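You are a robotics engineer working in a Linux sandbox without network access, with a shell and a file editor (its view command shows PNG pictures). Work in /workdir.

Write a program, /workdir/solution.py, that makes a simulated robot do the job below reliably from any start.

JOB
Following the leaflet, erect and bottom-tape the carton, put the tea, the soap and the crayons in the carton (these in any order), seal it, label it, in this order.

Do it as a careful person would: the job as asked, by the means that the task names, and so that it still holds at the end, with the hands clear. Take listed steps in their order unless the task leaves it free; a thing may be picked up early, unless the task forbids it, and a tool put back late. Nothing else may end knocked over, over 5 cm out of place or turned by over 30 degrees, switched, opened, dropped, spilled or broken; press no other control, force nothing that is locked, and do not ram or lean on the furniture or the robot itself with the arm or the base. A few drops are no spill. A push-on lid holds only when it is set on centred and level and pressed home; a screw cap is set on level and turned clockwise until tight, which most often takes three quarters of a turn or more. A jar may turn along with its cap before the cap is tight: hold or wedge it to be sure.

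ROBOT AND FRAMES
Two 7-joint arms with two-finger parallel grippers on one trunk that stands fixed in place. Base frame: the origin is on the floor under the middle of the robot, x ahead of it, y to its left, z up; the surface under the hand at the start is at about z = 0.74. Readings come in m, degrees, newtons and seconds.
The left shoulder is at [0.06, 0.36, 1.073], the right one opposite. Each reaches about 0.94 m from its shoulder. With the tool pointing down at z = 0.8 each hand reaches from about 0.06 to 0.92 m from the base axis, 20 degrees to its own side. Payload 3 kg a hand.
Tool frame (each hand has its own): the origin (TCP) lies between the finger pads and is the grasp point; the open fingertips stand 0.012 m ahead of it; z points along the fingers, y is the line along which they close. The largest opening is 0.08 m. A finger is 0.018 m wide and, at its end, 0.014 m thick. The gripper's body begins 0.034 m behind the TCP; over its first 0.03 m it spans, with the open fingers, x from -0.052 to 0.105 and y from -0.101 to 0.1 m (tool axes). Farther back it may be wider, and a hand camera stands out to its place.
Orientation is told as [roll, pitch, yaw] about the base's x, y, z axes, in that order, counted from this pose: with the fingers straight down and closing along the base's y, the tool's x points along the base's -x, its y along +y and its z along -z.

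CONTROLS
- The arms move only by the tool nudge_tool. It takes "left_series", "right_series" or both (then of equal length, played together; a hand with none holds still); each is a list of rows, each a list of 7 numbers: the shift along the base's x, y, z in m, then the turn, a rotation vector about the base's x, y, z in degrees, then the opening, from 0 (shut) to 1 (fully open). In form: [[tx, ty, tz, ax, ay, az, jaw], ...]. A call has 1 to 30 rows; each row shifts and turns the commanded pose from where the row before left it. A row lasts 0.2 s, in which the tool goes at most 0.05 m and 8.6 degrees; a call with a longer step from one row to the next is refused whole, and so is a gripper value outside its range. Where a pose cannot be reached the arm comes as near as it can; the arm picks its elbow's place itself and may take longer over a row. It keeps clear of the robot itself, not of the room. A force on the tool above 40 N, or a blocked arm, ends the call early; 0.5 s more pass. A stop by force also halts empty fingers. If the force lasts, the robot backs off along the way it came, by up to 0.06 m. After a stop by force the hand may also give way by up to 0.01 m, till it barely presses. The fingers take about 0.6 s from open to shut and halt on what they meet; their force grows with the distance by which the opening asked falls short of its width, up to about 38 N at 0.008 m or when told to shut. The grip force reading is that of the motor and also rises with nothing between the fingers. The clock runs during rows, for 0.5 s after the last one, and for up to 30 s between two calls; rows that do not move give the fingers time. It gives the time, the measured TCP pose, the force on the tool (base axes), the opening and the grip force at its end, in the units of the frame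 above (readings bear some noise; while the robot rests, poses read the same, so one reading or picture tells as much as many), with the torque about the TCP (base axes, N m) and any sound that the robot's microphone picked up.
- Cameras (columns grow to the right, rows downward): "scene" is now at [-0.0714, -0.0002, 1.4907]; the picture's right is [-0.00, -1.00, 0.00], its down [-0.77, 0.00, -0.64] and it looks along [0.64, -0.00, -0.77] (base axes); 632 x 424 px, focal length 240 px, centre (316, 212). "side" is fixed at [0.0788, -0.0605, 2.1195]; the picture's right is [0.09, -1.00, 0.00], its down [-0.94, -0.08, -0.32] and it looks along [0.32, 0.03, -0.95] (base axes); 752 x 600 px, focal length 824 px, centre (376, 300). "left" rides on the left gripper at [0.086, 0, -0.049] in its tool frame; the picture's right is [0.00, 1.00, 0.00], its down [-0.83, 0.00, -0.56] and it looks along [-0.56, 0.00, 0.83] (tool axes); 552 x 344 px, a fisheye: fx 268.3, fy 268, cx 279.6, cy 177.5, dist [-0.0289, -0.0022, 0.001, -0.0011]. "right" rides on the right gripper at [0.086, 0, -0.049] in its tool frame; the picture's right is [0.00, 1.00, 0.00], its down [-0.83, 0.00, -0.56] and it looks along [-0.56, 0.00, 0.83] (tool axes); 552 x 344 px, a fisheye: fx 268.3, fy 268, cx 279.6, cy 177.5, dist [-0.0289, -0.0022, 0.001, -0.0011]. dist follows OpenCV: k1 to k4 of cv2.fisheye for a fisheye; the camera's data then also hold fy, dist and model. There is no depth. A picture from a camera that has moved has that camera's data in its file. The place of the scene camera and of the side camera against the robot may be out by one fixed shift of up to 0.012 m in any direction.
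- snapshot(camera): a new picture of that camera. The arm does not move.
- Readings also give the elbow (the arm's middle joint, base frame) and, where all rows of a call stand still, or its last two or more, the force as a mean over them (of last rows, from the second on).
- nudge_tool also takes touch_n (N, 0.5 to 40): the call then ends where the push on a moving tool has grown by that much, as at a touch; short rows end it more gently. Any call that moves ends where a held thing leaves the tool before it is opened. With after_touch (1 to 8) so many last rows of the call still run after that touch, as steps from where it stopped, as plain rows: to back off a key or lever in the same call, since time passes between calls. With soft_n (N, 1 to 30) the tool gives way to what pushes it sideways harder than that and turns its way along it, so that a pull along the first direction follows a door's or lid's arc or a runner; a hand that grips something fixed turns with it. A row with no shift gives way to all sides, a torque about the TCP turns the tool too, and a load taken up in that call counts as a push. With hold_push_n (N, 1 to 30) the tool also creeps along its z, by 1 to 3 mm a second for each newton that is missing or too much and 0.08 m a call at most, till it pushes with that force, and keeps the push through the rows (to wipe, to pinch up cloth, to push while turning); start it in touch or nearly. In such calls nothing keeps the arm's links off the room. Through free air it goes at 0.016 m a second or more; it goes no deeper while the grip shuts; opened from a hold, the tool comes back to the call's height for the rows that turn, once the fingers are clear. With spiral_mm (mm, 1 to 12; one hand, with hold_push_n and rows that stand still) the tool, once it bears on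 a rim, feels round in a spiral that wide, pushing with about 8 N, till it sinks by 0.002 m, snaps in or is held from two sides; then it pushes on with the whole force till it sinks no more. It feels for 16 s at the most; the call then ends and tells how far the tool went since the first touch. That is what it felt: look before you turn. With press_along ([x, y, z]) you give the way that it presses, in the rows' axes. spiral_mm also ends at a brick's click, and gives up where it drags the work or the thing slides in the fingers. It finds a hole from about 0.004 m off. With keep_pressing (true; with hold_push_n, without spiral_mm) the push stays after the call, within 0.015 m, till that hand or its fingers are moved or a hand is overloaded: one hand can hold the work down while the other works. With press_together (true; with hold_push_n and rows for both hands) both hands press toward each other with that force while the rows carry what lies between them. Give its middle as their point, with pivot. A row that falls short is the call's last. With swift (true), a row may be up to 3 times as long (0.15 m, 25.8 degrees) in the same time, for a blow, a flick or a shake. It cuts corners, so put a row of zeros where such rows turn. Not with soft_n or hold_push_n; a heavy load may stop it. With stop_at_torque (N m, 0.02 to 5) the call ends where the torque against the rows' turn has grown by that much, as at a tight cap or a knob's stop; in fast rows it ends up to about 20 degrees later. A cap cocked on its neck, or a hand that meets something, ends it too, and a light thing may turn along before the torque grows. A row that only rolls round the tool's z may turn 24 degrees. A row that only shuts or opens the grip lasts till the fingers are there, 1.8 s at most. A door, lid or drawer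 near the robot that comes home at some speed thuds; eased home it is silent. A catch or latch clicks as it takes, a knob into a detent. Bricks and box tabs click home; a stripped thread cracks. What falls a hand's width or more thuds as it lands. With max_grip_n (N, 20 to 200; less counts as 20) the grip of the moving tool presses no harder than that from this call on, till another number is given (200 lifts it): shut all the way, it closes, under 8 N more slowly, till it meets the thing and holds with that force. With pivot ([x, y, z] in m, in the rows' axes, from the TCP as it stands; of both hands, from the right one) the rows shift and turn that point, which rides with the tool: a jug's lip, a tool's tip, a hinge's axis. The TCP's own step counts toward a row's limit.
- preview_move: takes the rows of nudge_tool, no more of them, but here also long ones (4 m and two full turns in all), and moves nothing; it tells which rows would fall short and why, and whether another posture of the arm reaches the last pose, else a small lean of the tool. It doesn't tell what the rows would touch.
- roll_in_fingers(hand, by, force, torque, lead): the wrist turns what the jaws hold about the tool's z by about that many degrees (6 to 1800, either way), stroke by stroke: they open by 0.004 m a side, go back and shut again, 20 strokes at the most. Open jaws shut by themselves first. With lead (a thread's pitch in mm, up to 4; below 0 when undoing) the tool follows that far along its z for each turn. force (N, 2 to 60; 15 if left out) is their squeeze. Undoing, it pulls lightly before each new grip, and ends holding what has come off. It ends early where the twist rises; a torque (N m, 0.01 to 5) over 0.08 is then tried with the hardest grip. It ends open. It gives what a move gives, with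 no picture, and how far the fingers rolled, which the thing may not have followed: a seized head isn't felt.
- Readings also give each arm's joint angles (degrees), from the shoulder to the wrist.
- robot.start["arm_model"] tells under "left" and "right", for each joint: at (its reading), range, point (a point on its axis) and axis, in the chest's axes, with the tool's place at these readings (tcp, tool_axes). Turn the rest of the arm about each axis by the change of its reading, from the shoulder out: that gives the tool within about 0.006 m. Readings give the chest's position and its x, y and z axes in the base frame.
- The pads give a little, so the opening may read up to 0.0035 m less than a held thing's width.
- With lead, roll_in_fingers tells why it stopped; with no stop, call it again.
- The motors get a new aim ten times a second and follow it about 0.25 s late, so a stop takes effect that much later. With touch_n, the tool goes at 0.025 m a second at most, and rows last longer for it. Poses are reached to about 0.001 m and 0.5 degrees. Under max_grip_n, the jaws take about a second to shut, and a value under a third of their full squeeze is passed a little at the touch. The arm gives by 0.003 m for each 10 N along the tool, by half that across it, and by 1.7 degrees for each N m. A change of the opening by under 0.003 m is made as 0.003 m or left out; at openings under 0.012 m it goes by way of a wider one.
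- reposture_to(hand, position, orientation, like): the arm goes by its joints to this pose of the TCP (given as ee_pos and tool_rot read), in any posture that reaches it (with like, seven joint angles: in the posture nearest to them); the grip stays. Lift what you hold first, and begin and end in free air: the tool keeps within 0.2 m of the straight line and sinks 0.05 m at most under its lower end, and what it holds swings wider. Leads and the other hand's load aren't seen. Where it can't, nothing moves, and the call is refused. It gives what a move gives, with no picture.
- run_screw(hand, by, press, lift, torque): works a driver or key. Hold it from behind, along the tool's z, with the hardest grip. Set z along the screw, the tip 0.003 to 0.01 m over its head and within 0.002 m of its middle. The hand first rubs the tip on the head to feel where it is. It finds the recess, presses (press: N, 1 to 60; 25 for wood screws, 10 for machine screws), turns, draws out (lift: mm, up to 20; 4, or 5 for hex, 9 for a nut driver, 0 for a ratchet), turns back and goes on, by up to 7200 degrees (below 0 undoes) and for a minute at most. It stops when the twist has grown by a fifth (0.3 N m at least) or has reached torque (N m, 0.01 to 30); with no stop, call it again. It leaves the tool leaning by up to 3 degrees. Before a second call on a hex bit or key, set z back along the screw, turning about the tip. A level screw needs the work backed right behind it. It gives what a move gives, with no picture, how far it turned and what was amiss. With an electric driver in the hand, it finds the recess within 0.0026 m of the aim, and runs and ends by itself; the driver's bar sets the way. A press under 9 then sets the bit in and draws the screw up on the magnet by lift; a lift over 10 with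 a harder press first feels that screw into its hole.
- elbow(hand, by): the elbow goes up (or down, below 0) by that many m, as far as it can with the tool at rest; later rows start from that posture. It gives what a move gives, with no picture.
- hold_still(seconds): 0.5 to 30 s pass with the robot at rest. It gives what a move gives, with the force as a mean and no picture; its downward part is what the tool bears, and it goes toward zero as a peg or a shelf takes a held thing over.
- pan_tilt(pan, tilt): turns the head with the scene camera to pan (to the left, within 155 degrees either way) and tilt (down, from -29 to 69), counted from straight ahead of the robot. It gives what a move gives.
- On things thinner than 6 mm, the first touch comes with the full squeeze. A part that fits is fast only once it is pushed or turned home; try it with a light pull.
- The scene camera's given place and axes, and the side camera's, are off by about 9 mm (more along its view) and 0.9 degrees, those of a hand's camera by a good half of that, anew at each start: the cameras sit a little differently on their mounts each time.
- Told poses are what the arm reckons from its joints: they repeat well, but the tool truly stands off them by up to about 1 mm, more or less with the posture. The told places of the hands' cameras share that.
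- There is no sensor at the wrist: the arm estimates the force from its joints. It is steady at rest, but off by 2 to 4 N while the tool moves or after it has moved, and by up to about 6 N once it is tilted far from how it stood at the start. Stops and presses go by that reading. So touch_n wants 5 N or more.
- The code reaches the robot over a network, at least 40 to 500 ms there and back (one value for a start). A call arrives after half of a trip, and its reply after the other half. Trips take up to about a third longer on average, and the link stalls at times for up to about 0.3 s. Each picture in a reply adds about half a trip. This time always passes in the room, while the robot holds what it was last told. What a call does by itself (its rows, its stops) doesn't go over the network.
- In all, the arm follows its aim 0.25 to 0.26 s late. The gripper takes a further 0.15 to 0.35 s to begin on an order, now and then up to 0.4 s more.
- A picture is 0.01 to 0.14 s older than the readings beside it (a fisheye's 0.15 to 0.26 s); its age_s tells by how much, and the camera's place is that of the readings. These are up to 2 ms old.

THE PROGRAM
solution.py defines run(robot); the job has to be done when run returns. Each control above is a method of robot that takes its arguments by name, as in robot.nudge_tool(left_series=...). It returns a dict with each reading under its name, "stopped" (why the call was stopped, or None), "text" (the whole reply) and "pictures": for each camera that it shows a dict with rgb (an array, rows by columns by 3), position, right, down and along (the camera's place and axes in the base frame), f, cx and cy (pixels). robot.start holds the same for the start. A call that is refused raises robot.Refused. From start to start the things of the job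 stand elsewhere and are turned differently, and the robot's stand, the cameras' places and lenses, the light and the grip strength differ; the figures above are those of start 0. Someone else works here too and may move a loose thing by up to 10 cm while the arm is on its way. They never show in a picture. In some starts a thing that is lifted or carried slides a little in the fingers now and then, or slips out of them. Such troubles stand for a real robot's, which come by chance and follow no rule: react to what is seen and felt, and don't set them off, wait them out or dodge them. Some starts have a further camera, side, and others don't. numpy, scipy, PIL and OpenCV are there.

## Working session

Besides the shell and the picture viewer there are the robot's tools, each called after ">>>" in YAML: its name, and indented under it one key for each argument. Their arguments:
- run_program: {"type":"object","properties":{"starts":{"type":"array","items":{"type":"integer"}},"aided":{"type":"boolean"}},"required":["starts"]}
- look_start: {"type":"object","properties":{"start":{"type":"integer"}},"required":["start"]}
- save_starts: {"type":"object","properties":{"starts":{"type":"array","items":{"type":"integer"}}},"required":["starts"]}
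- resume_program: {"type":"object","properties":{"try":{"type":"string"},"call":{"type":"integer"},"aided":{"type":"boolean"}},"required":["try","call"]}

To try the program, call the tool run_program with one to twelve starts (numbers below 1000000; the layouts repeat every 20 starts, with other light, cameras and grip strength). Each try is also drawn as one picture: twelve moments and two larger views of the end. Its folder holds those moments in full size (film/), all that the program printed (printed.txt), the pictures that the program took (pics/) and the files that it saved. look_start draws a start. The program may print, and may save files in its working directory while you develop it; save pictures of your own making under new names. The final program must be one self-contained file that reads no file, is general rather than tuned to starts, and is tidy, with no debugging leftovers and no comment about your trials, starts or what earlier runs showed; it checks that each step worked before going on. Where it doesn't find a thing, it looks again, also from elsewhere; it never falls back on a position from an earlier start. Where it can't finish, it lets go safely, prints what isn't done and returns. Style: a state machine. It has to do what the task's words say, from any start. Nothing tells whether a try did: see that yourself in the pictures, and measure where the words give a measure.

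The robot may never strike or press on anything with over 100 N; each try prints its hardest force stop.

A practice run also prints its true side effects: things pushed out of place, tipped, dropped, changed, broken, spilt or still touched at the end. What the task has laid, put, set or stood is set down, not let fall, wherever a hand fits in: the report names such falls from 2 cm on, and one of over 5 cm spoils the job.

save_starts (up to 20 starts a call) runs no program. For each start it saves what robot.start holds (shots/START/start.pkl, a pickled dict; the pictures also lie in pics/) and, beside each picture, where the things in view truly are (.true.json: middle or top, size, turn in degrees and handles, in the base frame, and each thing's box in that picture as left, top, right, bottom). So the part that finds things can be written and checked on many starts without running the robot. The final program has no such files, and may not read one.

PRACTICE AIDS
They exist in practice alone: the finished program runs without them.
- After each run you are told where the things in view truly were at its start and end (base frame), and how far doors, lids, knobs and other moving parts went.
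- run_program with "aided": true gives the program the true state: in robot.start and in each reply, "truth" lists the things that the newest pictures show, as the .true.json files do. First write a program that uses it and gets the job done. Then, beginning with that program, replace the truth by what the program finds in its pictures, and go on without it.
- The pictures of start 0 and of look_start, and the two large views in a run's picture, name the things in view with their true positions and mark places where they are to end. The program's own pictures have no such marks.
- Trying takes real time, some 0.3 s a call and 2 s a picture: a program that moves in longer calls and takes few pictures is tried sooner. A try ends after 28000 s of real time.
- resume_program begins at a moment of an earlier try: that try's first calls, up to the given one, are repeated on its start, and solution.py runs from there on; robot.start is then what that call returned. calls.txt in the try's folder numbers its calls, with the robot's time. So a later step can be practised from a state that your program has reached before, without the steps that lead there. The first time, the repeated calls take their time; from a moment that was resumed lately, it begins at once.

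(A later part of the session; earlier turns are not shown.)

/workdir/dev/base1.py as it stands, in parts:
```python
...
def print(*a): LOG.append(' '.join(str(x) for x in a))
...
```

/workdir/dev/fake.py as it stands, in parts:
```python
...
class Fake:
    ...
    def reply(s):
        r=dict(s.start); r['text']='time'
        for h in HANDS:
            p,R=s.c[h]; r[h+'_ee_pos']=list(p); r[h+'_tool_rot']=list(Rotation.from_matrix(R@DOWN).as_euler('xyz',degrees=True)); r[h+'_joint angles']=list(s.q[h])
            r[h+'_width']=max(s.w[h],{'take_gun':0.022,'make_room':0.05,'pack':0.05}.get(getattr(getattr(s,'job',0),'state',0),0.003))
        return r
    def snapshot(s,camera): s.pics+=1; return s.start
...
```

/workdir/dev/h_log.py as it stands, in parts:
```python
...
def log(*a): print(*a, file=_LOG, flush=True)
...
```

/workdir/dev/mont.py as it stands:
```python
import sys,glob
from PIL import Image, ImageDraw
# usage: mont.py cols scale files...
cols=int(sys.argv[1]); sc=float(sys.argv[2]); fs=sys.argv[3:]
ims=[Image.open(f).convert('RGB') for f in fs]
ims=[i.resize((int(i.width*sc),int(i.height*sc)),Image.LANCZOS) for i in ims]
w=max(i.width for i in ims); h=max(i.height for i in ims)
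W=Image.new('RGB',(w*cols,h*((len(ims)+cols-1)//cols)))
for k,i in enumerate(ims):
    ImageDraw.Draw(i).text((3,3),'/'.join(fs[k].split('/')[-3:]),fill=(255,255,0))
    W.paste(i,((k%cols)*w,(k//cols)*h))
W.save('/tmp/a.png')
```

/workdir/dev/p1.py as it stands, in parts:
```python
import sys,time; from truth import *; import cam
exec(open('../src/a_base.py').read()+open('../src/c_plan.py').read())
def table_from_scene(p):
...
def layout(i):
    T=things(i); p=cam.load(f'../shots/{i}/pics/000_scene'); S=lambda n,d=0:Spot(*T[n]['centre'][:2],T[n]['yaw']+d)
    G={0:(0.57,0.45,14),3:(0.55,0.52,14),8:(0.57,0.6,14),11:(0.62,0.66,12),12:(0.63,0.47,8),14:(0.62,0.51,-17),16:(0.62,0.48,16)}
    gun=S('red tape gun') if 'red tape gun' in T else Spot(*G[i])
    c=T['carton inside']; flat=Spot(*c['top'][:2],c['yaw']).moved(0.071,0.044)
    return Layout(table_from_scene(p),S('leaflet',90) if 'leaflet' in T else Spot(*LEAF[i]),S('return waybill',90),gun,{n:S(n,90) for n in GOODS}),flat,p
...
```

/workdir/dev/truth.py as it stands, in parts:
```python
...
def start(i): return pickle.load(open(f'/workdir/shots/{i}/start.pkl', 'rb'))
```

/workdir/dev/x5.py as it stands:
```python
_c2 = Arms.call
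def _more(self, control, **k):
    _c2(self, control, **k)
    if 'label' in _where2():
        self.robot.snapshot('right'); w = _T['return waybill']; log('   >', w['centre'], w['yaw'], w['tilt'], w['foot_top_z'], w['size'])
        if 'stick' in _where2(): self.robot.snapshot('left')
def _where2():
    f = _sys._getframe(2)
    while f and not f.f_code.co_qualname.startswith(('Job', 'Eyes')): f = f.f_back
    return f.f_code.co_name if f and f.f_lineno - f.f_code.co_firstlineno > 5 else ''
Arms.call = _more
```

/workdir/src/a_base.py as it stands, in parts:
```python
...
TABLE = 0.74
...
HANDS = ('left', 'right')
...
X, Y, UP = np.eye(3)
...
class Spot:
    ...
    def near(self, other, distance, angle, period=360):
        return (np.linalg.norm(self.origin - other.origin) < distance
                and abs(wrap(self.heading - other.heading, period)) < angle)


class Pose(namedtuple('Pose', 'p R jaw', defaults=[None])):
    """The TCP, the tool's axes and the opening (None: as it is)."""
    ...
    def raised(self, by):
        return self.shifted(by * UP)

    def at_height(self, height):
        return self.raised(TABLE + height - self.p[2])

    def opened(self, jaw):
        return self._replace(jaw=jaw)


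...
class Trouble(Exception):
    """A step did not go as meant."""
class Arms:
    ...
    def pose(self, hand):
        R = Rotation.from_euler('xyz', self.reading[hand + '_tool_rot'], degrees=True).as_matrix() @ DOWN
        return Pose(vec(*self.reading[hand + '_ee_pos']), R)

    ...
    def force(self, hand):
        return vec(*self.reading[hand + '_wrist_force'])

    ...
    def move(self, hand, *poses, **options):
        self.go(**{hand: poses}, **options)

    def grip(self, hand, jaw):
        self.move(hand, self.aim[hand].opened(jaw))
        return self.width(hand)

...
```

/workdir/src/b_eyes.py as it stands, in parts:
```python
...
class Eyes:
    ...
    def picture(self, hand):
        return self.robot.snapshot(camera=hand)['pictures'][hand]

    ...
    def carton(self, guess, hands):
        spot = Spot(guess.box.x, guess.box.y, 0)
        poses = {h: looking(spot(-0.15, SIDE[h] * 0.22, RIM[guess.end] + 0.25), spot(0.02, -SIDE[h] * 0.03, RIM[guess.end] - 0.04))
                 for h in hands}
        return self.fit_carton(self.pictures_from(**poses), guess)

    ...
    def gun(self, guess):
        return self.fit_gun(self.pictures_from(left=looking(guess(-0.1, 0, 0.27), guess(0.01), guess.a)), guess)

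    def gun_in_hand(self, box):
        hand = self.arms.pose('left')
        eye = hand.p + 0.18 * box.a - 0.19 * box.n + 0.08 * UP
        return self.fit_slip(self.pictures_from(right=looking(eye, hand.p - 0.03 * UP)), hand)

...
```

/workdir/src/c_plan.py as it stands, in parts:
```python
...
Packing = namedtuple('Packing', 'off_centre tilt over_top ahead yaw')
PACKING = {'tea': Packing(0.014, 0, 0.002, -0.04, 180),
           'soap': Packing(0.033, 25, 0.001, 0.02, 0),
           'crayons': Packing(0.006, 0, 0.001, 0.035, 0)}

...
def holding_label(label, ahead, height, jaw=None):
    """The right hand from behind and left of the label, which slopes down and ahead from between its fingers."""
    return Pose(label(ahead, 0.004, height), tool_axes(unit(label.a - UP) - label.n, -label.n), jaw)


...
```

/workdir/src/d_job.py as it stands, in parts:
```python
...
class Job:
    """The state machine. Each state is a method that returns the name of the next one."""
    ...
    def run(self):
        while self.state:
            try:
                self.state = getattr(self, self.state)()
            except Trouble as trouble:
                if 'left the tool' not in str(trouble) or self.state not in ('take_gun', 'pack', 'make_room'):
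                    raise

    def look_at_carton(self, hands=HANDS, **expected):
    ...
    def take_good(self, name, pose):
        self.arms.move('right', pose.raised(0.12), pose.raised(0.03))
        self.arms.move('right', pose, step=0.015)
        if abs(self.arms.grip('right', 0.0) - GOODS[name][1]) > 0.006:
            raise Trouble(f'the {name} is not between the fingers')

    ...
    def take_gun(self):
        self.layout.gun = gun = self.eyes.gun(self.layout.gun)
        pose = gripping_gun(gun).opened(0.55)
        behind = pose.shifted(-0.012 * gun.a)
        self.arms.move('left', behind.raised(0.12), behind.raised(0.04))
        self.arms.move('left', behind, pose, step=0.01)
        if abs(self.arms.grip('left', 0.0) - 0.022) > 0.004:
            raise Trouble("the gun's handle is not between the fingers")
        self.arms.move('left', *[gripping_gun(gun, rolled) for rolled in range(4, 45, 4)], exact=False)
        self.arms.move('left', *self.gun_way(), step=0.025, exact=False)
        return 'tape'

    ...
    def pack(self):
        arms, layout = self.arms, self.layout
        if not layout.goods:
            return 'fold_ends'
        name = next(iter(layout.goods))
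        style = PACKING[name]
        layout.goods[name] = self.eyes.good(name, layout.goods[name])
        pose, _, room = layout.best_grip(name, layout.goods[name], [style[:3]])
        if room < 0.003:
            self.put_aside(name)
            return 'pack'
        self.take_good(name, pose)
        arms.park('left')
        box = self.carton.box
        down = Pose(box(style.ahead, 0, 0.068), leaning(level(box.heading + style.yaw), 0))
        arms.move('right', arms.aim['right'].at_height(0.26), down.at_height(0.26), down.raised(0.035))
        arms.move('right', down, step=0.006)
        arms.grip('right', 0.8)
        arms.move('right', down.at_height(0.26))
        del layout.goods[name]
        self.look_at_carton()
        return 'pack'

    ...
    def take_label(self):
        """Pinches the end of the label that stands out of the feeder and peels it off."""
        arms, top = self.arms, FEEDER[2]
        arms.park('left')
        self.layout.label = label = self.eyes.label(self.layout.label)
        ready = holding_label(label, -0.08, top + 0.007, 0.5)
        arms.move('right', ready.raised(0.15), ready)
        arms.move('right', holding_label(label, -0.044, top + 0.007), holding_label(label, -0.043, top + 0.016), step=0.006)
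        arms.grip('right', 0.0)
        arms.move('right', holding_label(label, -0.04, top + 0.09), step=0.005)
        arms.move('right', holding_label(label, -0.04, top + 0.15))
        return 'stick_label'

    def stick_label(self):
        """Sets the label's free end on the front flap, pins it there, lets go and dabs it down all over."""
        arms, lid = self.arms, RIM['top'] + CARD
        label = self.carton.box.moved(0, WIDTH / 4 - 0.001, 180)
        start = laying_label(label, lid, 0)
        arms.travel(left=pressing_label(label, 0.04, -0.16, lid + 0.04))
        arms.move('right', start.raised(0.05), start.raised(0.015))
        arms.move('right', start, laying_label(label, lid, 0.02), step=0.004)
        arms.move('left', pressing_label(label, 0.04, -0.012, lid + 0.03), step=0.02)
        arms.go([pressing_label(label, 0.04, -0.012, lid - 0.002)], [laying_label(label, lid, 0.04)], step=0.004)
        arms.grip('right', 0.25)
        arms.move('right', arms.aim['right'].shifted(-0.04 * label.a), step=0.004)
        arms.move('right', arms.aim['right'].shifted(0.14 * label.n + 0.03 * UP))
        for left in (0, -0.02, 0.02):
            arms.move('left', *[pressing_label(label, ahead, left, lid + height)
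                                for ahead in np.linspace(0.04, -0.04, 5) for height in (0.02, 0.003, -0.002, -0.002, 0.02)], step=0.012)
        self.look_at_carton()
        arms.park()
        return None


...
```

```bash
cd /workdir && Q=1 bash L | cut -c1-130; ls runs/059*/pics/ | grep png | tr '\n' ' '
```

```text
/workdir/runs/059_start3
== take_label @275
276 take_label+3 t801 L F-1,-2,1 w80.0 q-118,45,117,115,-25,102,8 
277 take_label+3 repos t806 L F0,-2,2 w80.0 q0,-15,-20,117,0,94,-20 R F-1,2,1 w79.6 q16,26,26,98,-2,56,-78 
278 pictures_from+3 t811 R F-1,1,2 w79.6 q-1,8,15,124,10,60,6 
   see label (0.565, -0.190) heading 0.0
280 take_label+6 t817 R F-1,0,0 w39.6 q14,27,26,134,-80,74,34 
   > [0.565, -0.19, 0.815] -90.0 0 [0.814, 0.816] [0.066, 0.113, 0.0]
282 take_label+7 t820 R F-2,-1,0 w39.8 q13,28,25,130,-82,73,30 
   > [0.564, -0.19, 0.815] -90.0 0 [0.815, 0.816] [0.066, 0.113, 0.0]
284 take_label+8 t822 R F-4,-3,11 w5.6 q13,28,25,130,-82,74,30 
   > [0.576, -0.188, 0.831] -87.0 0 [0.815, 0.847] [0.066, 0.113, 0.0]
286 take_label+9 t826 R F-1,1,0 w0.4 q11,17,27,133,-75,72,21 
   > [0.562, -0.188, 0.859] -88.0 51 [0.815, 0.904] [0.066, 0.113, 0.0]
288 take_label+10 t827 R F-1,0,2 w0.4 q10,8,28,134,-70,72,14 
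   > [0.558, -0.187, 0.916] -88.0 57 [0.869, 0.963] [0.066, 0.113, 0.0]
== stick_label @289
290 stick_label+5 t833 L F-2,0,3 w0.0 q12,12,-30,133,42,73,-153 
291 stick_label+6 t840 R F-2,0,2 w0.4 q3,21,42,120,25,26,98 
   > [0.497, 0.096, 0.91] 100.0 92 [0.846, 0.974] [0.066, 0.113, 0.0]
294 stick_label+6 t844 R F-2,0,1 w0.4 q5,42,48,106,59,27,115 
   > [0.446, 0.219, 0.889] 74.0 51 [0.845, 0.933] [0.066, 0.113, 0.0]
297 stick_label+7 t847 R F-3,1,3 w0.4 q5,46,47,105,59,26,112 
   > [0.442, 0.22, 0.874] 74.0 30 [0.845, 0.904] [0.066, 0.113, 0.0]
300 stick_label+8 t850 L F0,-1,2 w0.0 q22,2,-19,148,53,59,-147 
   > [0.442, 0.221, 0.874] 74.0 30 [0.845, 0.904] [0.066, 0.113, 0.0]
303 stick_label+9 t853 L F-3,1,11 w0.0 q21,8,-18,147,57,57,-152 R F-2,2,8 w0.4 q6,47,46,104,58,26,111 
   > [0.447, 0.219, 0.868] 74.0 28 [0.845, 0.892] [0.066, 0.113, 0.0]
306 stick_label+10 t856 R F-3,1,3 w20.4 q6,47,46,104,58,26,111 
   > [0.448, 0.22, 0.863] 74.0 8 [0.845, 0.882] [0.066, 0.113, 0.0]
309 stick_label+11 t859 R F-3,2,2 w20.4 q6,49,43,99,55,31,114 
   > [0.454, 0.216, 0.847] 74.0 5 [0.845, 0.849] [0.066, 0.113, 0.0]
312 stick_label+12 t862 R F-2,3,3 w20.4 q-15,31,51,124,66,37,101 
   > [0.454, 0.216, 0.846] 74.0 3 [0.845, 0.848] [0.066, 0.113, 0.0]
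315 stick_label+14 t869 L F-3,1,7 w0.0 q21,14,-15,137,58,59,-148 
   > [0.454, 0.216, 0.845] 74.0 0 [0.845, 0.845] [0.066, 0.113, 0.0]
318 stick_label+14 t873 L F0,0,2 w0.0 q20,14,-14,134,57,60,-144 
   > [0.454, 0.216, 0.845] 74.0 0 [0.845, 0.845] [0.066, 0.113, 0.0]
321 stick_label+14 t880 L F-1,0,3 w0.0 q20,11,-18,138,55,61,-147 
   > [0.454, 0.216, 0.845] 74.0 0 [0.845, 0.845] [0.066, 0.113, 0.0]
324 stick_label+14 t885 L F-1,0,2 w0.0 q19,15,-16,133,55,62,-145 
   > [0.454, 0.216, 0.845] 74.0 0 [0.845, 0.845] [0.066, 0.113, 0.0]
327 stick_label+14 t892 L F-1,0,1 w0.0 q25,8,-17,142,58,58,-146 
   > [0.454, 0.216, 0.845] 74.0 0 [0.845, 0.845] [0.066, 0.113, 0.0]
330 stick_label+14 t897 L F-1,0,1 w0.0 q23,13,-15,135,58,59,-144 
   > [0.454, 0.216, 0.845] 74.0 0 [0.845, 0.845] [0.066, 0.113, 0.0]
333 pictures_from+3 t904 L F0,-1,1 w80.0 q5,-44,-2,160,15,60,-67 R F-1,2,1 w80.0 q-13,-32,51,139,46,58,-13 
334 pictures_from+3 t906 L F0,-1,1 w80.0 q0,-53,1,165,12,60,-59 R F-2,0,2 w80.0 q-13,-28,63,136,35,51,-28 
   see carton ((0.452, 0.182) heading -18.9, 92.5, (89.8, 89.8, 90.2, 90.1), 'top')
337 stick_label+17 t910 L F-1,0,1 w80.0 q-18,-14,-4,116,3,94,-23 R F-2,0,1 w80.0 q-33,-23,28,123,20,94,-10 
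   > [0.454, 0.216, 0.845] 74.0 0 [0.845, 0.845] [0.066, 0.113, 0.0]
real 149 cpu 1
415_right.png 420_right.png 422_right.png 424_right.png 426_right.png 428_right.png 430_right.png 433_right.png 434_left.png 436_right.png 437_left.png 439_right.png 440_left.png 442_right.png 443_left.png 445_right.png 446_left.png 449_right.png 450_left.png 452_right.png 453_left.png 455_right.png 456_left.png 458_right.png 459_left.png 461_right.png 462_left.png 464_right.png 465_left.png 467_right.png 468_left.png 470_right.png 471_left.png 473_right.png 474_left.png 478_left.png 479_right.png 481_right.png 482_left.png 
```

```bash
cd /workdir/runs/059_start3/pics && python3 ../../../dev/mont.py 3 0.8 424_right.png 426_right.png 430_right.png 437_left.png 440_left.png 446_left.png 453_left.png 478_left.png 479_right.png; sed -n '372,376p' ../calls.txt | cut -c1-200; grep "^29[14]" ../log.txt | cut -c1-300
```

```text
372 839.8 s nudge_tool
373 840.0 s snapshot
374 840.4 s snapshot
375 843.6 s nudge_tool
376 843.9 s snapshot
291 stick_label+6 nudge t840 R F-2,0,2 w0.4 q3,21,42,120,25,26,98 
294 stick_label+6 nudge t844 R F-2,0,1 w0.4 q5,42,48,106,59,27,115 
```

View /tmp/a.png

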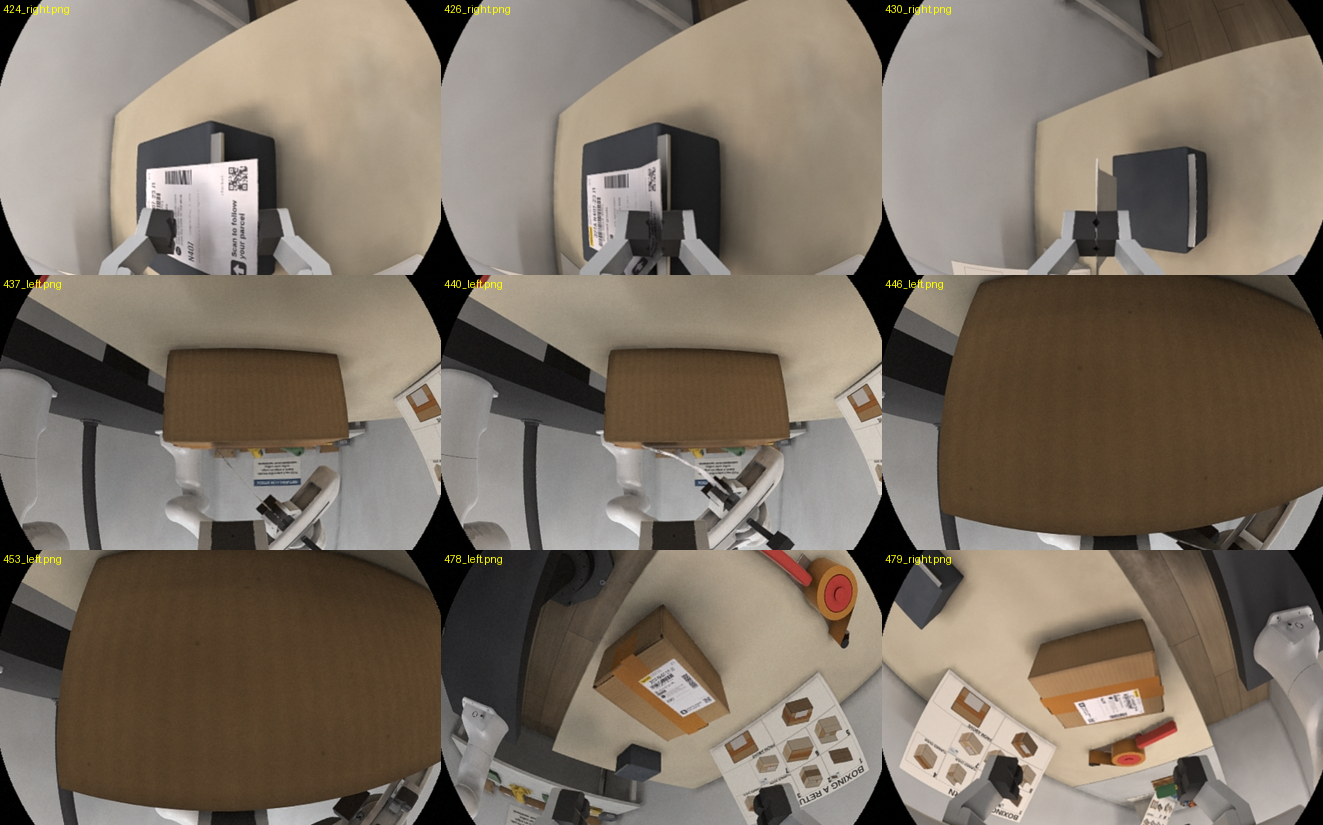

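```bash
cd /workdir && python3 - <<'E'
s=open('src/d_job.py').read()
a=s.index("        ready = holding_label(label, -0.08"); b=s.index("        return 'stick_label'")
s=s[:a]+'''        ready = holding_label(label, -0.08, top + 0.005, 0.4)
        arms.move('right', ready.raised(0.15), ready)
        arms.move('right', holding_label(label, -0.04, top + 0.005), holding_label(label, -0.04, top + 0.013), step=0.006)
        arms.move('right', holding_label(label, -0.042, top + 0.016, 0.2))
        arms.move('right', holding_label(label, -0.044, top + 0.019, 0.0))
        arms.grip('right', 0.0)
        arms.move('right', holding_label(label, -0.04, top + 0.09), step=0.005)
        arms.move('right', holding_label(label, -0.04, top + 0.2))
'''+s[b:]
s=s.replace("arms.move('right', start.raised(0.05), start.raised(0.015))","arms.move('right', start.raised(0.1), start.raised(0.015))")
open('src/d_job.py','w').write(s)
s=open('dev/fake.py').read()
s=s.replace("r[h+'_width']=","r[h+'_wrist_force']=[0,0,30]; r[h+'_grasp_force']=25; r[h+'_width']=")
open('dev/fake.py','w').write(s)
E
(cd dev && (python3 fake.py -q $(seq 0 9) > /tmp/f0 & python3 fake.py -q $(seq 10 19) > /tmp/f1; wait; cat /tmp/f0 /tmp/f1) | tr ';' '\n' | grep -o "^[0-9].*\|[a-z]*_label.*" )
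./B truth resume=58_3@275 extra=dev/x5.py
```

```text
0 (0.460, -0.070) heading 0.0 stand [ 0.48 -0.06] 235 2832 61 
take_label/+7 ob1:5
1 (0.390, -0.060) heading 0.0 stand [0.43 0.05] 242 2835 62 
take_label/+7 ob1:5
2 (0.440, 0.190) heading -15.0 stand [0.47 0.17] 243 2850 62 
take_label/+7 ob1:5
3 (0.460, 0.060) heading -20.0 stand [0.47 0.08] 245 2855 62 
take_label/+7 ob1:5
4 (0.490, 0.100) heading -15.0 stand [0.5  0.14] 243 2887 62 
take_label/+7 ob1:5
5 (0.500, 0.030) heading 5.0 stand [0.52 0.06] 236 2766 61 
take_label/+7 ob1:5
6 (0.380, 0.120) heading -35.0 stand [0.39 0.15] 234 2805 61 
take_label/pictures_from+3 rerr176[ -25   27   55  118  164  -33 -140]
take_label/+6 rerr117[ 100   64  -47  116  164  -33 -173]
take_label/+7 ob1:-2 rerr77[  96   66  -49  112  164  -33 -177]
take_label/+8 ob1:1 rerr77[  96   65  -50  112  164  -33 -178]
take_label/+9 ob1:-3 rerr78[  96   65  -50  113  164  -33 -178]
take_label/+10 ob1:-3 rerr78[  96   65  -50  113  164  -33 -178]
take_label/+11 ob1:-3 rerr88[ 102   59  -58  117  164  -33 -184]
take_label/+12 rerr111[ 111   54  -73  121  164  -33 -195]
stick_label/+6 rerr111[ -5  26  61 104 164 -33 -35]
stick_label/pictures_from+3 rerr71[ -82   24  133  135  164  -33 -130]
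stick_label/pictures_from+3 rerr78[ -75   10  138  131  164  -33 -163]
stick_label/+17 rerr246[-102   26  120  130  164  -33 -152]
7 (0.450, -0.040) heading 0.0 stand [ 0.47 -0.03] 243 2824 62 
take_label/+7 ob1:6
8 (0.450, 0.180) heading -15.0 stand [0.46 0.23] 243 2877 62 
take_label/+7 ob1:5
9 (0.450, -0.040) heading 0.0 stand [ 0.45 -0.04] 250 2911 63 
take_label/+7 ob1:5
10 (0.530, 0.040) heading 5.0 stand [0.55 0.04] 244 2849 62 
take_label/+7 ob1:5
11 (0.430, -0.080) heading 0.0 stand [0.47 0.2 ] 253 2938 64 
take_label/+7 ob1:5
stick_label/+5 gap-7
stick_label/+6 gap8
12 (0.520, -0.000) heading 0.0 stand [0.55 0.03] 251 2875 63 
take_label/+7 ob1:5
13 (0.500, -0.040) heading 0.0 stand [0.51 0.15] 252 2957 63 
take_label/pictures_from+3 rerr317[ 20  79 -79   6  89 121  16]
take_label/+6 rerr176[ 45  99   4   6 -62 108 -18]
take_label/+7 ob1:3 rerr159[ 42  99   6   6 -65 104 -20]
take_label/+8 ob1:5 rerr142[ 42  99   7   6 -66 104 -20]
take_label/+9 ob1:6 rerr144[ 42  99   9   6 -68 105 -20]
take_label/+10 ob1:6 rerr144[ 42  99   9   6 -68 105 -20]
take_label/+11 rerr150[ 41  93  32   6 -91 110 -26]
take_label/+12 rerr152[ 41  83  30   6 -90 115 -34]
stick_label/+5 gap-25
stick_label/+6 rerr150[ 20  79 127   6 -89 125 105]
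stick_label/+6 rerr178[ 20  89 -38   8  94 122 119]
stick_label/+7 rerr167[ 19  93 -34   6  90 120 119]
stick_label/+9 rerr157[ 19  95 -34   6  90 118 119]
stick_label/+10 rerr151[ 19  95 -34   6  90 118 119]
stick_label/+11 rerr148[ 18  94 -34   6  90 116 119]
stick_label/+12 ob1:4 rerr138[  5  91 -37   6  90 130 119]
stick_label/pictures_from+3 rerr300[ 19  60 -78   6  90 143 -17]
stick_label/pictures_from+3 rerr320[ 24  61 -85   6  90 142 -33]
stick_label/+17 rerr317[  3  53 -78   6  90 158   7]
14 (0.450, -0.050) heading -5.0 stand [0.47 0.03] 251 2930 63 
take_label/+7 ob1:5
15 (0.410, -0.100) heading 0.0 stand [0.43 0.07] 251 2949 63 
take_label/+7 ob1:5
16 (0.520, 0.040) heading 5.0 stand [0.53 0.05] 252 2932 63 
take_label/+7 ob1:5
17 (0.350, -0.070) heading 0.0 stand [0.38 0.07] 250 2934 63 
take_label/+7 ob1:5
18 (0.450, -0.020) heading 5.0 stand [ 0.47 -0.  ] 244 2873 62 
take_label/+7 ob1:5
19 (0.400, 0.090) heading -45.0 stand [0.42 0.16] 242 2988 62 
take_label/pictures_from+3 rerr157[ -31   28   61  120  164  -33 -125]
take_label/+6 ob1:-3 rerr168[  93   60  -43  115  164  -33 -166]
take_label/+7 ob1:-17 rerr135[  90   62  -46  112  164  -33 -170]
take_label/+8 ob1:-11 rerr132[  91   61  -46  113  164  -33 -171]
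take_label/+9 ob1:-15 rerr133[  91   61  -46  113  164  -33 -171]
take_label/+10 ob1:-15 rerr133[  91   61  -46  113  164  -33 -171]
take_label/+11 ob1:-16 rerr145[  97   56  -55  117  164  -33 -177]
take_label/+12 rerr171[ 108   52  -71  121  164  -33 -187]
stick_label/+6 rerr169[ -7  23  59 106 164 -33 -24]
stick_label/pictures_from+3 rerr58[ -89   27  135  136  164  -33 -125]
stick_label/pictures_from+3 rerr77[ -82   13  140  133  164  -33 -167]
stick_label/+17 rerr246[-102   26  120  130  164  -33 -152]
```

>>> resume_program:
  try: "058_start3"
  call: 356
  aided: true

```text
start 3: the program ran to its end; ended at 916 s after 68 calls; force stops 0; side effects: soap was let fall 2 cm into its place; picture: runs/060_start3/film.png
truly, at the start (base frame, m): tea middle [0.534, -0.035, 0.77], turned 101.0 degrees; carton inside top [0.445, 0.25, 0.813], turned -90.0 degrees; soap middle [0.355, -0.08, 0.757], turned -178.0 degrees; crayons middle [0.459, -0.301, 0.754], turned 99.0 degrees; return waybill middle [0.565, -0.19, 0.815], turned -90.0 degrees; label feeder middle [0.591, -0.19, 0.777], turned -90.0 degrees; carton left wall middle [0.49, 0.28, 0.748], turned to 2.0 degrees (shut 90.0, open 0.0); carton left bottom flap middle [0.408, 0.28, 0.748], turned to 0.0 degrees (shut 90.0, open 0.0); carton front bottom flap middle [0.404, 0.25, 0.742], turned to 0.0 degrees (shut 90.0, open 0.0); carton left top flap middle [0.572, 0.28, 0.748], turned to 0.0 degrees (shut 90.0, open 0.0); carton front top flap middle [0.576, 0.25, 0.742], turned to 0.0 degrees (shut 90.0, open 0.0); carton back wall middle [0.49, 0.11, 0.751], turned to 178.0 degrees (shut 90.0, open 0.0); carton back bottom flap middle [0.404, 0.11, 0.751], turned to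 0.0 degrees (shut 90.0, open 0.0); carton back top flap middle [0.576, 0.11, 0.751], turned to 0.0 degrees (shut 90.0, open 0.0); carton right wall middle [0.49, 0.08, 0.744], turned to 2.0 degrees (shut 90.0, open 0.0); carton right bottom flap middle [0.408, 0.08, 0.744], turned to -0.0 degrees (shut 90.0, open 0.0)
truly, at the end (base frame, m): carton middle [0.473, 0.252, 0.792], turned -19.0 degrees; return waybill middle [0.464, 0.216, 0.845], turned 72.0 degrees; red tape gun middle [0.543, 0.504, 0.769], turned 10.0 degrees; label feeder middle [0.591, -0.19, 0.777], turned -90.0 degrees; carton front top flap middle [0.461, 0.218, 0.843], turned to 90.2 degrees (shut 90.0, open 0.0)
truly, parts that move: carton left wall turns from 90 (shut) to 0 (open) degrees: 2 at the start, 2 to 87.5 on the way, 87.5 at the end; carton left bottom flap turns from 90 (shut) to 0 (open) degrees: 0 at the start, 0 to 0 on the way, 0 at the end; carton front bottom flap turns from 90 (shut) to 0 (open) degrees: 0 at the start, 0 to 90 on the way, 90 at the end; carton left top flap turns from 90 (shut) to 0 (open) degrees: 0 at the start, 0 to 90 on the way, 89.8 at the end; carton front top flap turns from 90 (shut) to 0 (open) degrees: 0 at the start, 0 to 90.2 on the way, 90.2 at the end; carton back wall turns from 90 (shut) to 0 (open) degrees: 178 at the start, 92.5 to 178 on the way, 92.5 at the end; carton back bottom flap turns from 90 (shut) to 0 (open) degrees: 0 at the start, 0 to 0 on the way, 0 at the end; carton back top flap turns from 90 (shut) to 0 (open) degrees: 0 at the start, 0 to 90.3 on the way, 90.1 at the end
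```

```bash
cd /workdir && bash L 060 279 322 | cut -c1-130 | sed 's/\[0.066, 0.113, 0.0\]//'
```

```text
/workdir/runs/060_start3
280 take_label+6 t817 R F0,0,0 w32.2 
   > [0.565, -0.19, 0.815] -90.0 0 [0.814, 0.816] 
282 take_label+7 t820 R F0,-1,2 w32.2 
   > [0.565, -0.19, 0.818] -90.0 0 [0.815, 0.821] 
284 take_label+8 t822 R F0,0,0 w16.4 
   > [0.566, -0.19, 0.823] -90.0 0 [0.815, 0.831] 
286 take_label+9 t823 R F4,0,11 w0.4 
   > [0.569, -0.19, 0.829] -90.0 0 [0.815, 0.842] 
288 take_label+10 t825 R F5,0,11 w0.4 
   > [0.569, -0.19, 0.829] -90.0 0 [0.815, 0.842] 
290 take_label+11 t829 R F-1,-1,1 w0.4 
   > [0.555, -0.191, 0.863] -90.0 55 [0.818, 0.908] 
292 take_label+12 t831 R F0,0,0 w0.4 
   > [0.555, -0.19, 0.972] -90.0 55 [0.927, 1.017] 
== stick_label @293
294 stick_label+5 t837 L F1,-1,2 w0.0 
295 stick_label+6 t845 R F0,2,2 w0.4 
   > [0.495, 0.1, 0.967] 100.0 92 [0.904, 1.03] 
298 stick_label+6 t849 R F-2,2,2 w0.4 
   > [0.455, 0.219, 0.893] 71.0 54 [0.848, 0.938] 
301 stick_label+7 t852 R F-2,1,2 w0.4 
   > [0.449, 0.22, 0.877] 72.0 34 [0.845, 0.908] 
304 stick_label+8 t855 L F0,0,3 w0.0 
   > [0.449, 0.22, 0.877] 71.0 34 [0.845, 0.908] 
307 stick_label+9 t858 L F-2,0,10 w0.0 R F-1,2,7 w0.4 
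   > [0.457, 0.219, 0.871] 71.0 37 [0.845, 0.896] 
310 stick_label+10 t861 R F-2,2,2 w20.4 
   > [0.457, 0.218, 0.866] 72.0 26 [0.845, 0.887] 
313 stick_label+11 t864 R F-3,2,2 w20.4 
   > [0.463, 0.216, 0.846] 72.0 4 [0.845, 0.848] 
316 stick_label+12 t866 R F-2,2,0 w20.4 
   > [0.464, 0.216, 0.846] 72.0 2 [0.845, 0.847] 
319 stick_label+14 t874 L F-2,-1,9 w0.0 
   > [0.464, 0.216, 0.845] 72.0 0 [0.845, 0.845] 
322 stick_label+14 t878 L F-1,0,2 w0.0 
   > [0.464, 0.216, 0.845] 72.0 0 [0.845, 0.845] 
```

```bash
cd /workdir && bash L 051 184 226 | cut -c1-120; grep -h "fall" runs/0[34]*/*.txt | head; ls runs/051_start3; head -c 600 runs/051_start3/calls.txt
```

```text
/workdir/runs/051_start3
185 pictures_from+3 t455 R F-1,1,1 w80.0 
   see good tea (0.460, -0.161) heading 180.0
187 take_good+1 t457 R F-2,1,2 w66.0 
188 take_good+2 t458 R F0,0,2 w66.0 
189 take_good+3 t460 R F0,0,2 w49.0 
190 pack+12 t463 L F-1,0,1 w79.8 
191 pack+12 repos t468 L F0,0,0 w79.8 R F-1,2,2 w49.0 
192 pack+15 t475 R F-2,0,0 w49.0 
193 pack+16 t477 R F0,-2,8 w49.0 
194 pack+17 t480 R F-1,0,3 w64.0 
195 pack+18 t481 R F0,0,0 w64.0 
196 pictures_from+3 t486 L F-1,-1,2 w79.8 R F-1,0,0 w80.0 
   see carton ((0.457, 0.180) heading -20.4, 92.4, (-0.7, 0.4, -68.4, -68.6), 'top')
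== pack @198
199 pictures_from+3 t491 R F-1,1,1 w80.0 
   see good soap (0.730, -0.251) heading -60.0
201 take_good+1 t494 R F-2,1,1 w68.0 
202 take_good+2 t495 R F-1,2,2 w68.0 
203 take_good+3 t497 R F-1,1,2 w51.8 
204 pack+12 t500 L F-1,-1,1 w79.8 
205 pack+15 t507 R F1,2,0 w51.8 
206 pack+15 t508 R F0,1,0 w51.8 
207 pack+16 t510 R F-2,3,8 w51.8 
208 pack+17 t512 R F-2,2,3 w63.8 
209 pack+18 t514 R F0,1,0 w63.8 
210 pictures_from+3 t518 L F0,-1,3 w79.8 R F-1,1,2 w79.8 
   see carton ((0.457, 0.180) heading -20.4, 92.4, (-0.7, 0.4, -68.4, -68.6), 'top')
== pack @212
213 pictures_from+3 t522 R F-2,2,2 w79.8 
   see good crayons (0.459, -0.301) heading 189.0
215 take_good+1 t524 R F-1,2,3 w63.8 
216 take_good+2 t526 R F-1,1,2 w63.8 
217 take_good+3 t527 R F-1,1,2 w47.2 
218 pack+12 t531 L F0,0,1 w79.8 
219 pack+15 t536 R F-1,0,1 w47.2 
220 pack+16 t538 R F-2,2,9 w47.2 
221 pack+17 t540 R F-2,1,3 w64.0 
222 pack+18 t542 R F-1,0,0 w64.0 
223 pictures_from+3 t546 L F-1,-1,2 w79.8 R F-2,1,1 w80.0 
   see carton ((0.457, 0.180) heading -20.4, 92.4, (-0.7, 0.4, -68.4, -68.6), 'top')
== pack @225
== fold_ends @225
226 fold_ends+9 t551 L F-1,1,1 w79.8 R F0,0,0 w0.0 
calls.txt
film
film.png
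log.txt
pics
printed.txt
rec.pkl
solution.py
states.pkl
1 2.4 s nudge_tool
2 2.7 s snapshot
3 3.0 s snapshot
4 5.9 s nudge_tool
5 6.1 s snapshot
6 6.5 s snapshot
7 9.7 s nudge_tool
8 10.0 s snapshot
9 10.3 s snapshot
10 14.0 s nudge_tool
11 14.3 s snapshot
12 14.8 s snapshot
13 17.4 s nudge_tool
14 17.6 s snapshot
15 18.0 s snapshot
16 23.0 s nudge_tool
17 23.3 s snapshot
18 25.8 s nudge_tool
19 27.2 s nudge_tool
20 29.1 s nudge_tool
21 31.8 s nudge_tool
22 32.9 s nudge_tool
23 34.3 s nudge_tool
24 35.6 s nudge_tool
25 40.8 s nudge_tool
26 41.0 s snapshot
27 43.6 s nudge_tool
28 44.9 s nudge_tool
29 46.6 s nudge_tool
30 50.9 s nudge_tool
31 52.0 s 
```

```bash
cd /workdir && cat > dev/x6.py <<'E'
def _x(self):
    arms = self.arms; box = self.carton.box
    for h, j in zip(HANDS, (1.0, 0.0)): arms.aim[h] = arms.pose(h).opened(j)
    def rep():
        self.eyes.robot.snapshot('right'); w = _T['soap']; log('   >', round(arms.pose('right').p[2] - TABLE, 4), arms.force('right'), w['centre'], w['tilt'], w['foot_top_z'])
    rep()
    for z in (0.074, 0.07, 0.068, 0.066, 0.064, 0.062, 0.06):
        arms.move('right', arms.aim['right'].at_height(z), step=0.004); rep()
        if arms.force('right')[2] > 20: break
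    arms.grip('right', 0.8); rep()
Job.pack = _x
E
./B truth resume=51_3@198 extra=dev/x6.py
```

```text
(no output)
```

>>> resume_program:
  try: "051_start3"
  call: 206
  aided: true

```text
start 3: the program ran to its end; ended at 522 s after 17 calls; force stops 0; side effects: return box back top is still touched; return box front top is still touched; soap was let fall 2 cm into its place; picture: runs/061_start3/film.png
truly, at the start (base frame, m): tea middle [0.534, -0.035, 0.77], turned 101.0 degrees; carton inside top [0.445, 0.25, 0.813], turned -90.0 degrees; soap middle [0.355, -0.08, 0.757], turned -178.0 degrees; crayons middle [0.459, -0.301, 0.754], turned 99.0 degrees; return waybill middle [0.565, -0.19, 0.815], turned -90.0 degrees; label feeder middle [0.591, -0.19, 0.777], turned -90.0 degrees; carton left wall middle [0.49, 0.28, 0.748], turned to 2.0 degrees (shut 90.0, open 0.0); carton left bottom flap middle [0.408, 0.28, 0.748], turned to 0.0 degrees (shut 90.0, open 0.0); carton front bottom flap middle [0.404, 0.25, 0.742], turned to 0.0 degrees (shut 90.0, open 0.0); carton left top flap middle [0.572, 0.28, 0.748], turned to 0.0 degrees (shut 90.0, open 0.0); carton front top flap middle [0.576, 0.25, 0.742], turned to 0.0 degrees (shut 90.0, open 0.0); carton back wall middle [0.49, 0.11, 0.751], turned to 178.0 degrees (shut 90.0, open 0.0); carton back bottom flap middle [0.404, 0.11, 0.751], turned to 0.0 degrees (shut 90.0, open 0.0); carton back top flap middle [0.576, 0.11, 0.751], turned to 0.0 degrees (shut 90.0, open 0.0); carton right wall middle [0.49, 0.08, 0.744], turned to 2.0 degrees (shut 90.0, open 0.0); carton right bottom flap middle [0.408, 0.08, 0.744], turned to -0.0 degrees (shut 90.0, open 0.0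)
truly, at the end (base frame, m): carton middle [0.479, 0.249, 0.792], turned -20.0 degrees; tea middle [0.405, 0.203, 0.777], turned -111.0 degrees; soap middle [0.481, 0.174, 0.764], turned 69.0 degrees; crayons middle [0.459, -0.301, 0.754], turned 99.0 degrees; return waybill middle [0.565, -0.19, 0.815], turned -90.0 degrees; carton back wall middle [0.435, 0.112, 0.792], turned to 92.4 degrees (shut 90.0, open 0.0); carton front bottom flap middle [0.467, 0.216, 0.742], turned to 90.0 degrees (shut 90.0, open 0.0); carton back bottom flap middle [0.447, 0.146, 0.742], turned to 90.0 degrees (shut 90.0, open 0.0); carton right bottom flap middle [0.519, 0.157, 0.745], turned to 89.7 degrees (shut 90.0, open 0.0); carton right wall middle [0.553, 0.146, 0.792], turned to 87.6 degrees (shut 90.0, open 0.0); carton right top flap middle [0.552, 0.146, 0.875], turned to 0.4 degrees (shut 90.0, open 0.0); carton left bottom flap middle [0.395, 0.205, 0.745], turned to 89.7 degrees (shut 90.0, open 0.0); carton front top flap middle [0.491, 0.282, 0.849], turned to -79.9 degrees (shut 90.0, open 0.0); carton back top flap middle [0.423, 0.08, 0.851], turned to -77.1 degrees (shut 90.0, open 0.0); carton left wall middle [0.361, 0.216, 0.792], turned to 87.6 degrees (shut 90.0, open 0.0); carton left top flap middle [0.361, 0.216, 0.875], turned to -0.7 degrees (shut 90.0, open 0.0)
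truly, parts that move: carton left wall turns from 90 (shut) to 0 (open) degrees: 2 at the start, 2 to 87.6 on the way, 87.6 at the end; carton left bottom flap turns from 90 (shut) to 0 (open) degrees: 0 at the start, 0 to 90 on the way, 89.7 at the end; carton front bottom flap turns from 90 (shut) to 0 (open) degrees: 0 at the start, 0 to 90.3 on the way, 90 at the end; carton left top flap turns from 90 (shut) to 0 (open) degrees: 0 at the start, -0.7 to 0 on the way, -0.7 at the end; carton front top flap turns from 90 (shut) to 0 (open) degrees: 0 at the start, -118 to 2.8 on the way, -79.9 at the end; carton back wall turns from 90 (shut) to 0 (open) degrees: 178 at the start, 92.4 to 178 on the way, 92.4 at the end; carton back bottom flap turns from 90 (shut) to 0 (open) degrees: 0 at the start, 0 to 90.3 on the way, 90 at the end; carton back top flap turns from 90 (shut) to 0 (open) degrees: 0 at the start, -117.2 to 2.4 on the way, -77.1 at the end
```

```bash
cd /workdir && bash L | grep '>'
```

```text
   > 0.1037 [-0.1  0.8 -1.6] [0.491, 0.17, 0.814] 25 [0.78, 0.847]
   > 0.077 [-0.7  0.1  6.6] [0.492, 0.17, 0.787] 25 [0.754, 0.821]
   > 0.0747 [-2.3  2.4  8.3] [0.492, 0.171, 0.785] 25 [0.751, 0.818]
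   > 0.0733 [-1.4  0.2  9.3] [0.492, 0.17, 0.784] 25 [0.75, 0.817]
   > 0.0723 [-0.9  0.1 10.7] [0.492, 0.17, 0.783] 25 [0.749, 0.816]
   > 0.0709 [-1.1 -0.7 12.6] [0.492, 0.17, 0.781] 25 [0.748, 0.814]
   > 0.0706 [-1.5 -2.5 15.7] [0.492, 0.17, 0.781] 25 [0.748, 0.814]
   > 0.0705 [-2.5 -3.6 20. ] [0.492, 0.17, 0.781] 25 [0.748, 0.814]
   > 0.0744 [-2.  -0.1  2.5] [0.481, 0.174, 0.764] 4 [0.744, 0.783]
```

```bash
cd /workdir && python3 - <<'E'
s=open('src/c_plan.py').read()
s=s.replace("'soap': Packing(0.033, 25, 0.001, 0.02, 0)","'soap': Packing(0.037, 23, 0.005, 0.018, 0)").replace("Packing(0.014, 0, 0.002, -0.04, 180)","Packing(0.014, 0, 0.003, -0.04, 180)").replace("Packing(0.006, 0, 0.001, 0.035, 0)","Packing(0.006, 0, 0.002, 0.035, 0)")
open('src/c_plan.py','w').write(s)
s=open('src/d_job.py').read()
s=s.replace("top + 0.016, 0.2","top + 0.017, 0.2").replace("top + 0.019, 0.0","top + 0.021, 0.0")
s=s.replace("""                if 'left the tool' not in str(trouble) or self.state not in ('take_gun', 'pack', 'make_room'):
                    raise
""","""                print(self.state, trouble)
                if self.state not in ('take_gun', 'pack', 'make_room', 'take_label') or 'force' in str(trouble):
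                    raise
""")
s=s.replace("""        self.arms.move('right', pose.raised(0.12), pose.raised(0.03))
""","""        self.arms.move('right', pose.raised(0.12), pose.raised(0.05))
        seen, self.layout.goods[name] = self.layout.goods[name], self.eyes.fit_good([self.eyes.picture('right')], name, self.layout.goods[name])
        if not seen.near(self.layout.goods[name], 0.005, 5, 180):
            raise Trouble(f'the {name} has been moved')
""")
s=s.replace("""        self.arms.move('left', behind.raised(0.12), behind.raised(0.04))
""","""        self.gun_home = self.gun_home or gun
        self.arms.move('left', behind.raised(0.12), behind.raised(0.06))
        self.layout.gun = self.eyes.fit_gun([self.eyes.picture('left')], gun)
        if not gun.near(self.layout.gun, 0.005, 4):
            raise Trouble('the gun has been moved')
""")
s=s.replace("down = Pose(box(style.ahead, 0, 0.068)","down = Pose(box(style.ahead, 0, 0.069)")
open('src/d_job.py','w').write(s)
s=open('src/b_eyes.py').read()
s=s.replace("hand.p - 0.03 * UP","hand.p - 0.04 * UP")
open('src/b_eyes.py','w').write(s)
E
./B truth
```

```text
(no output)
```

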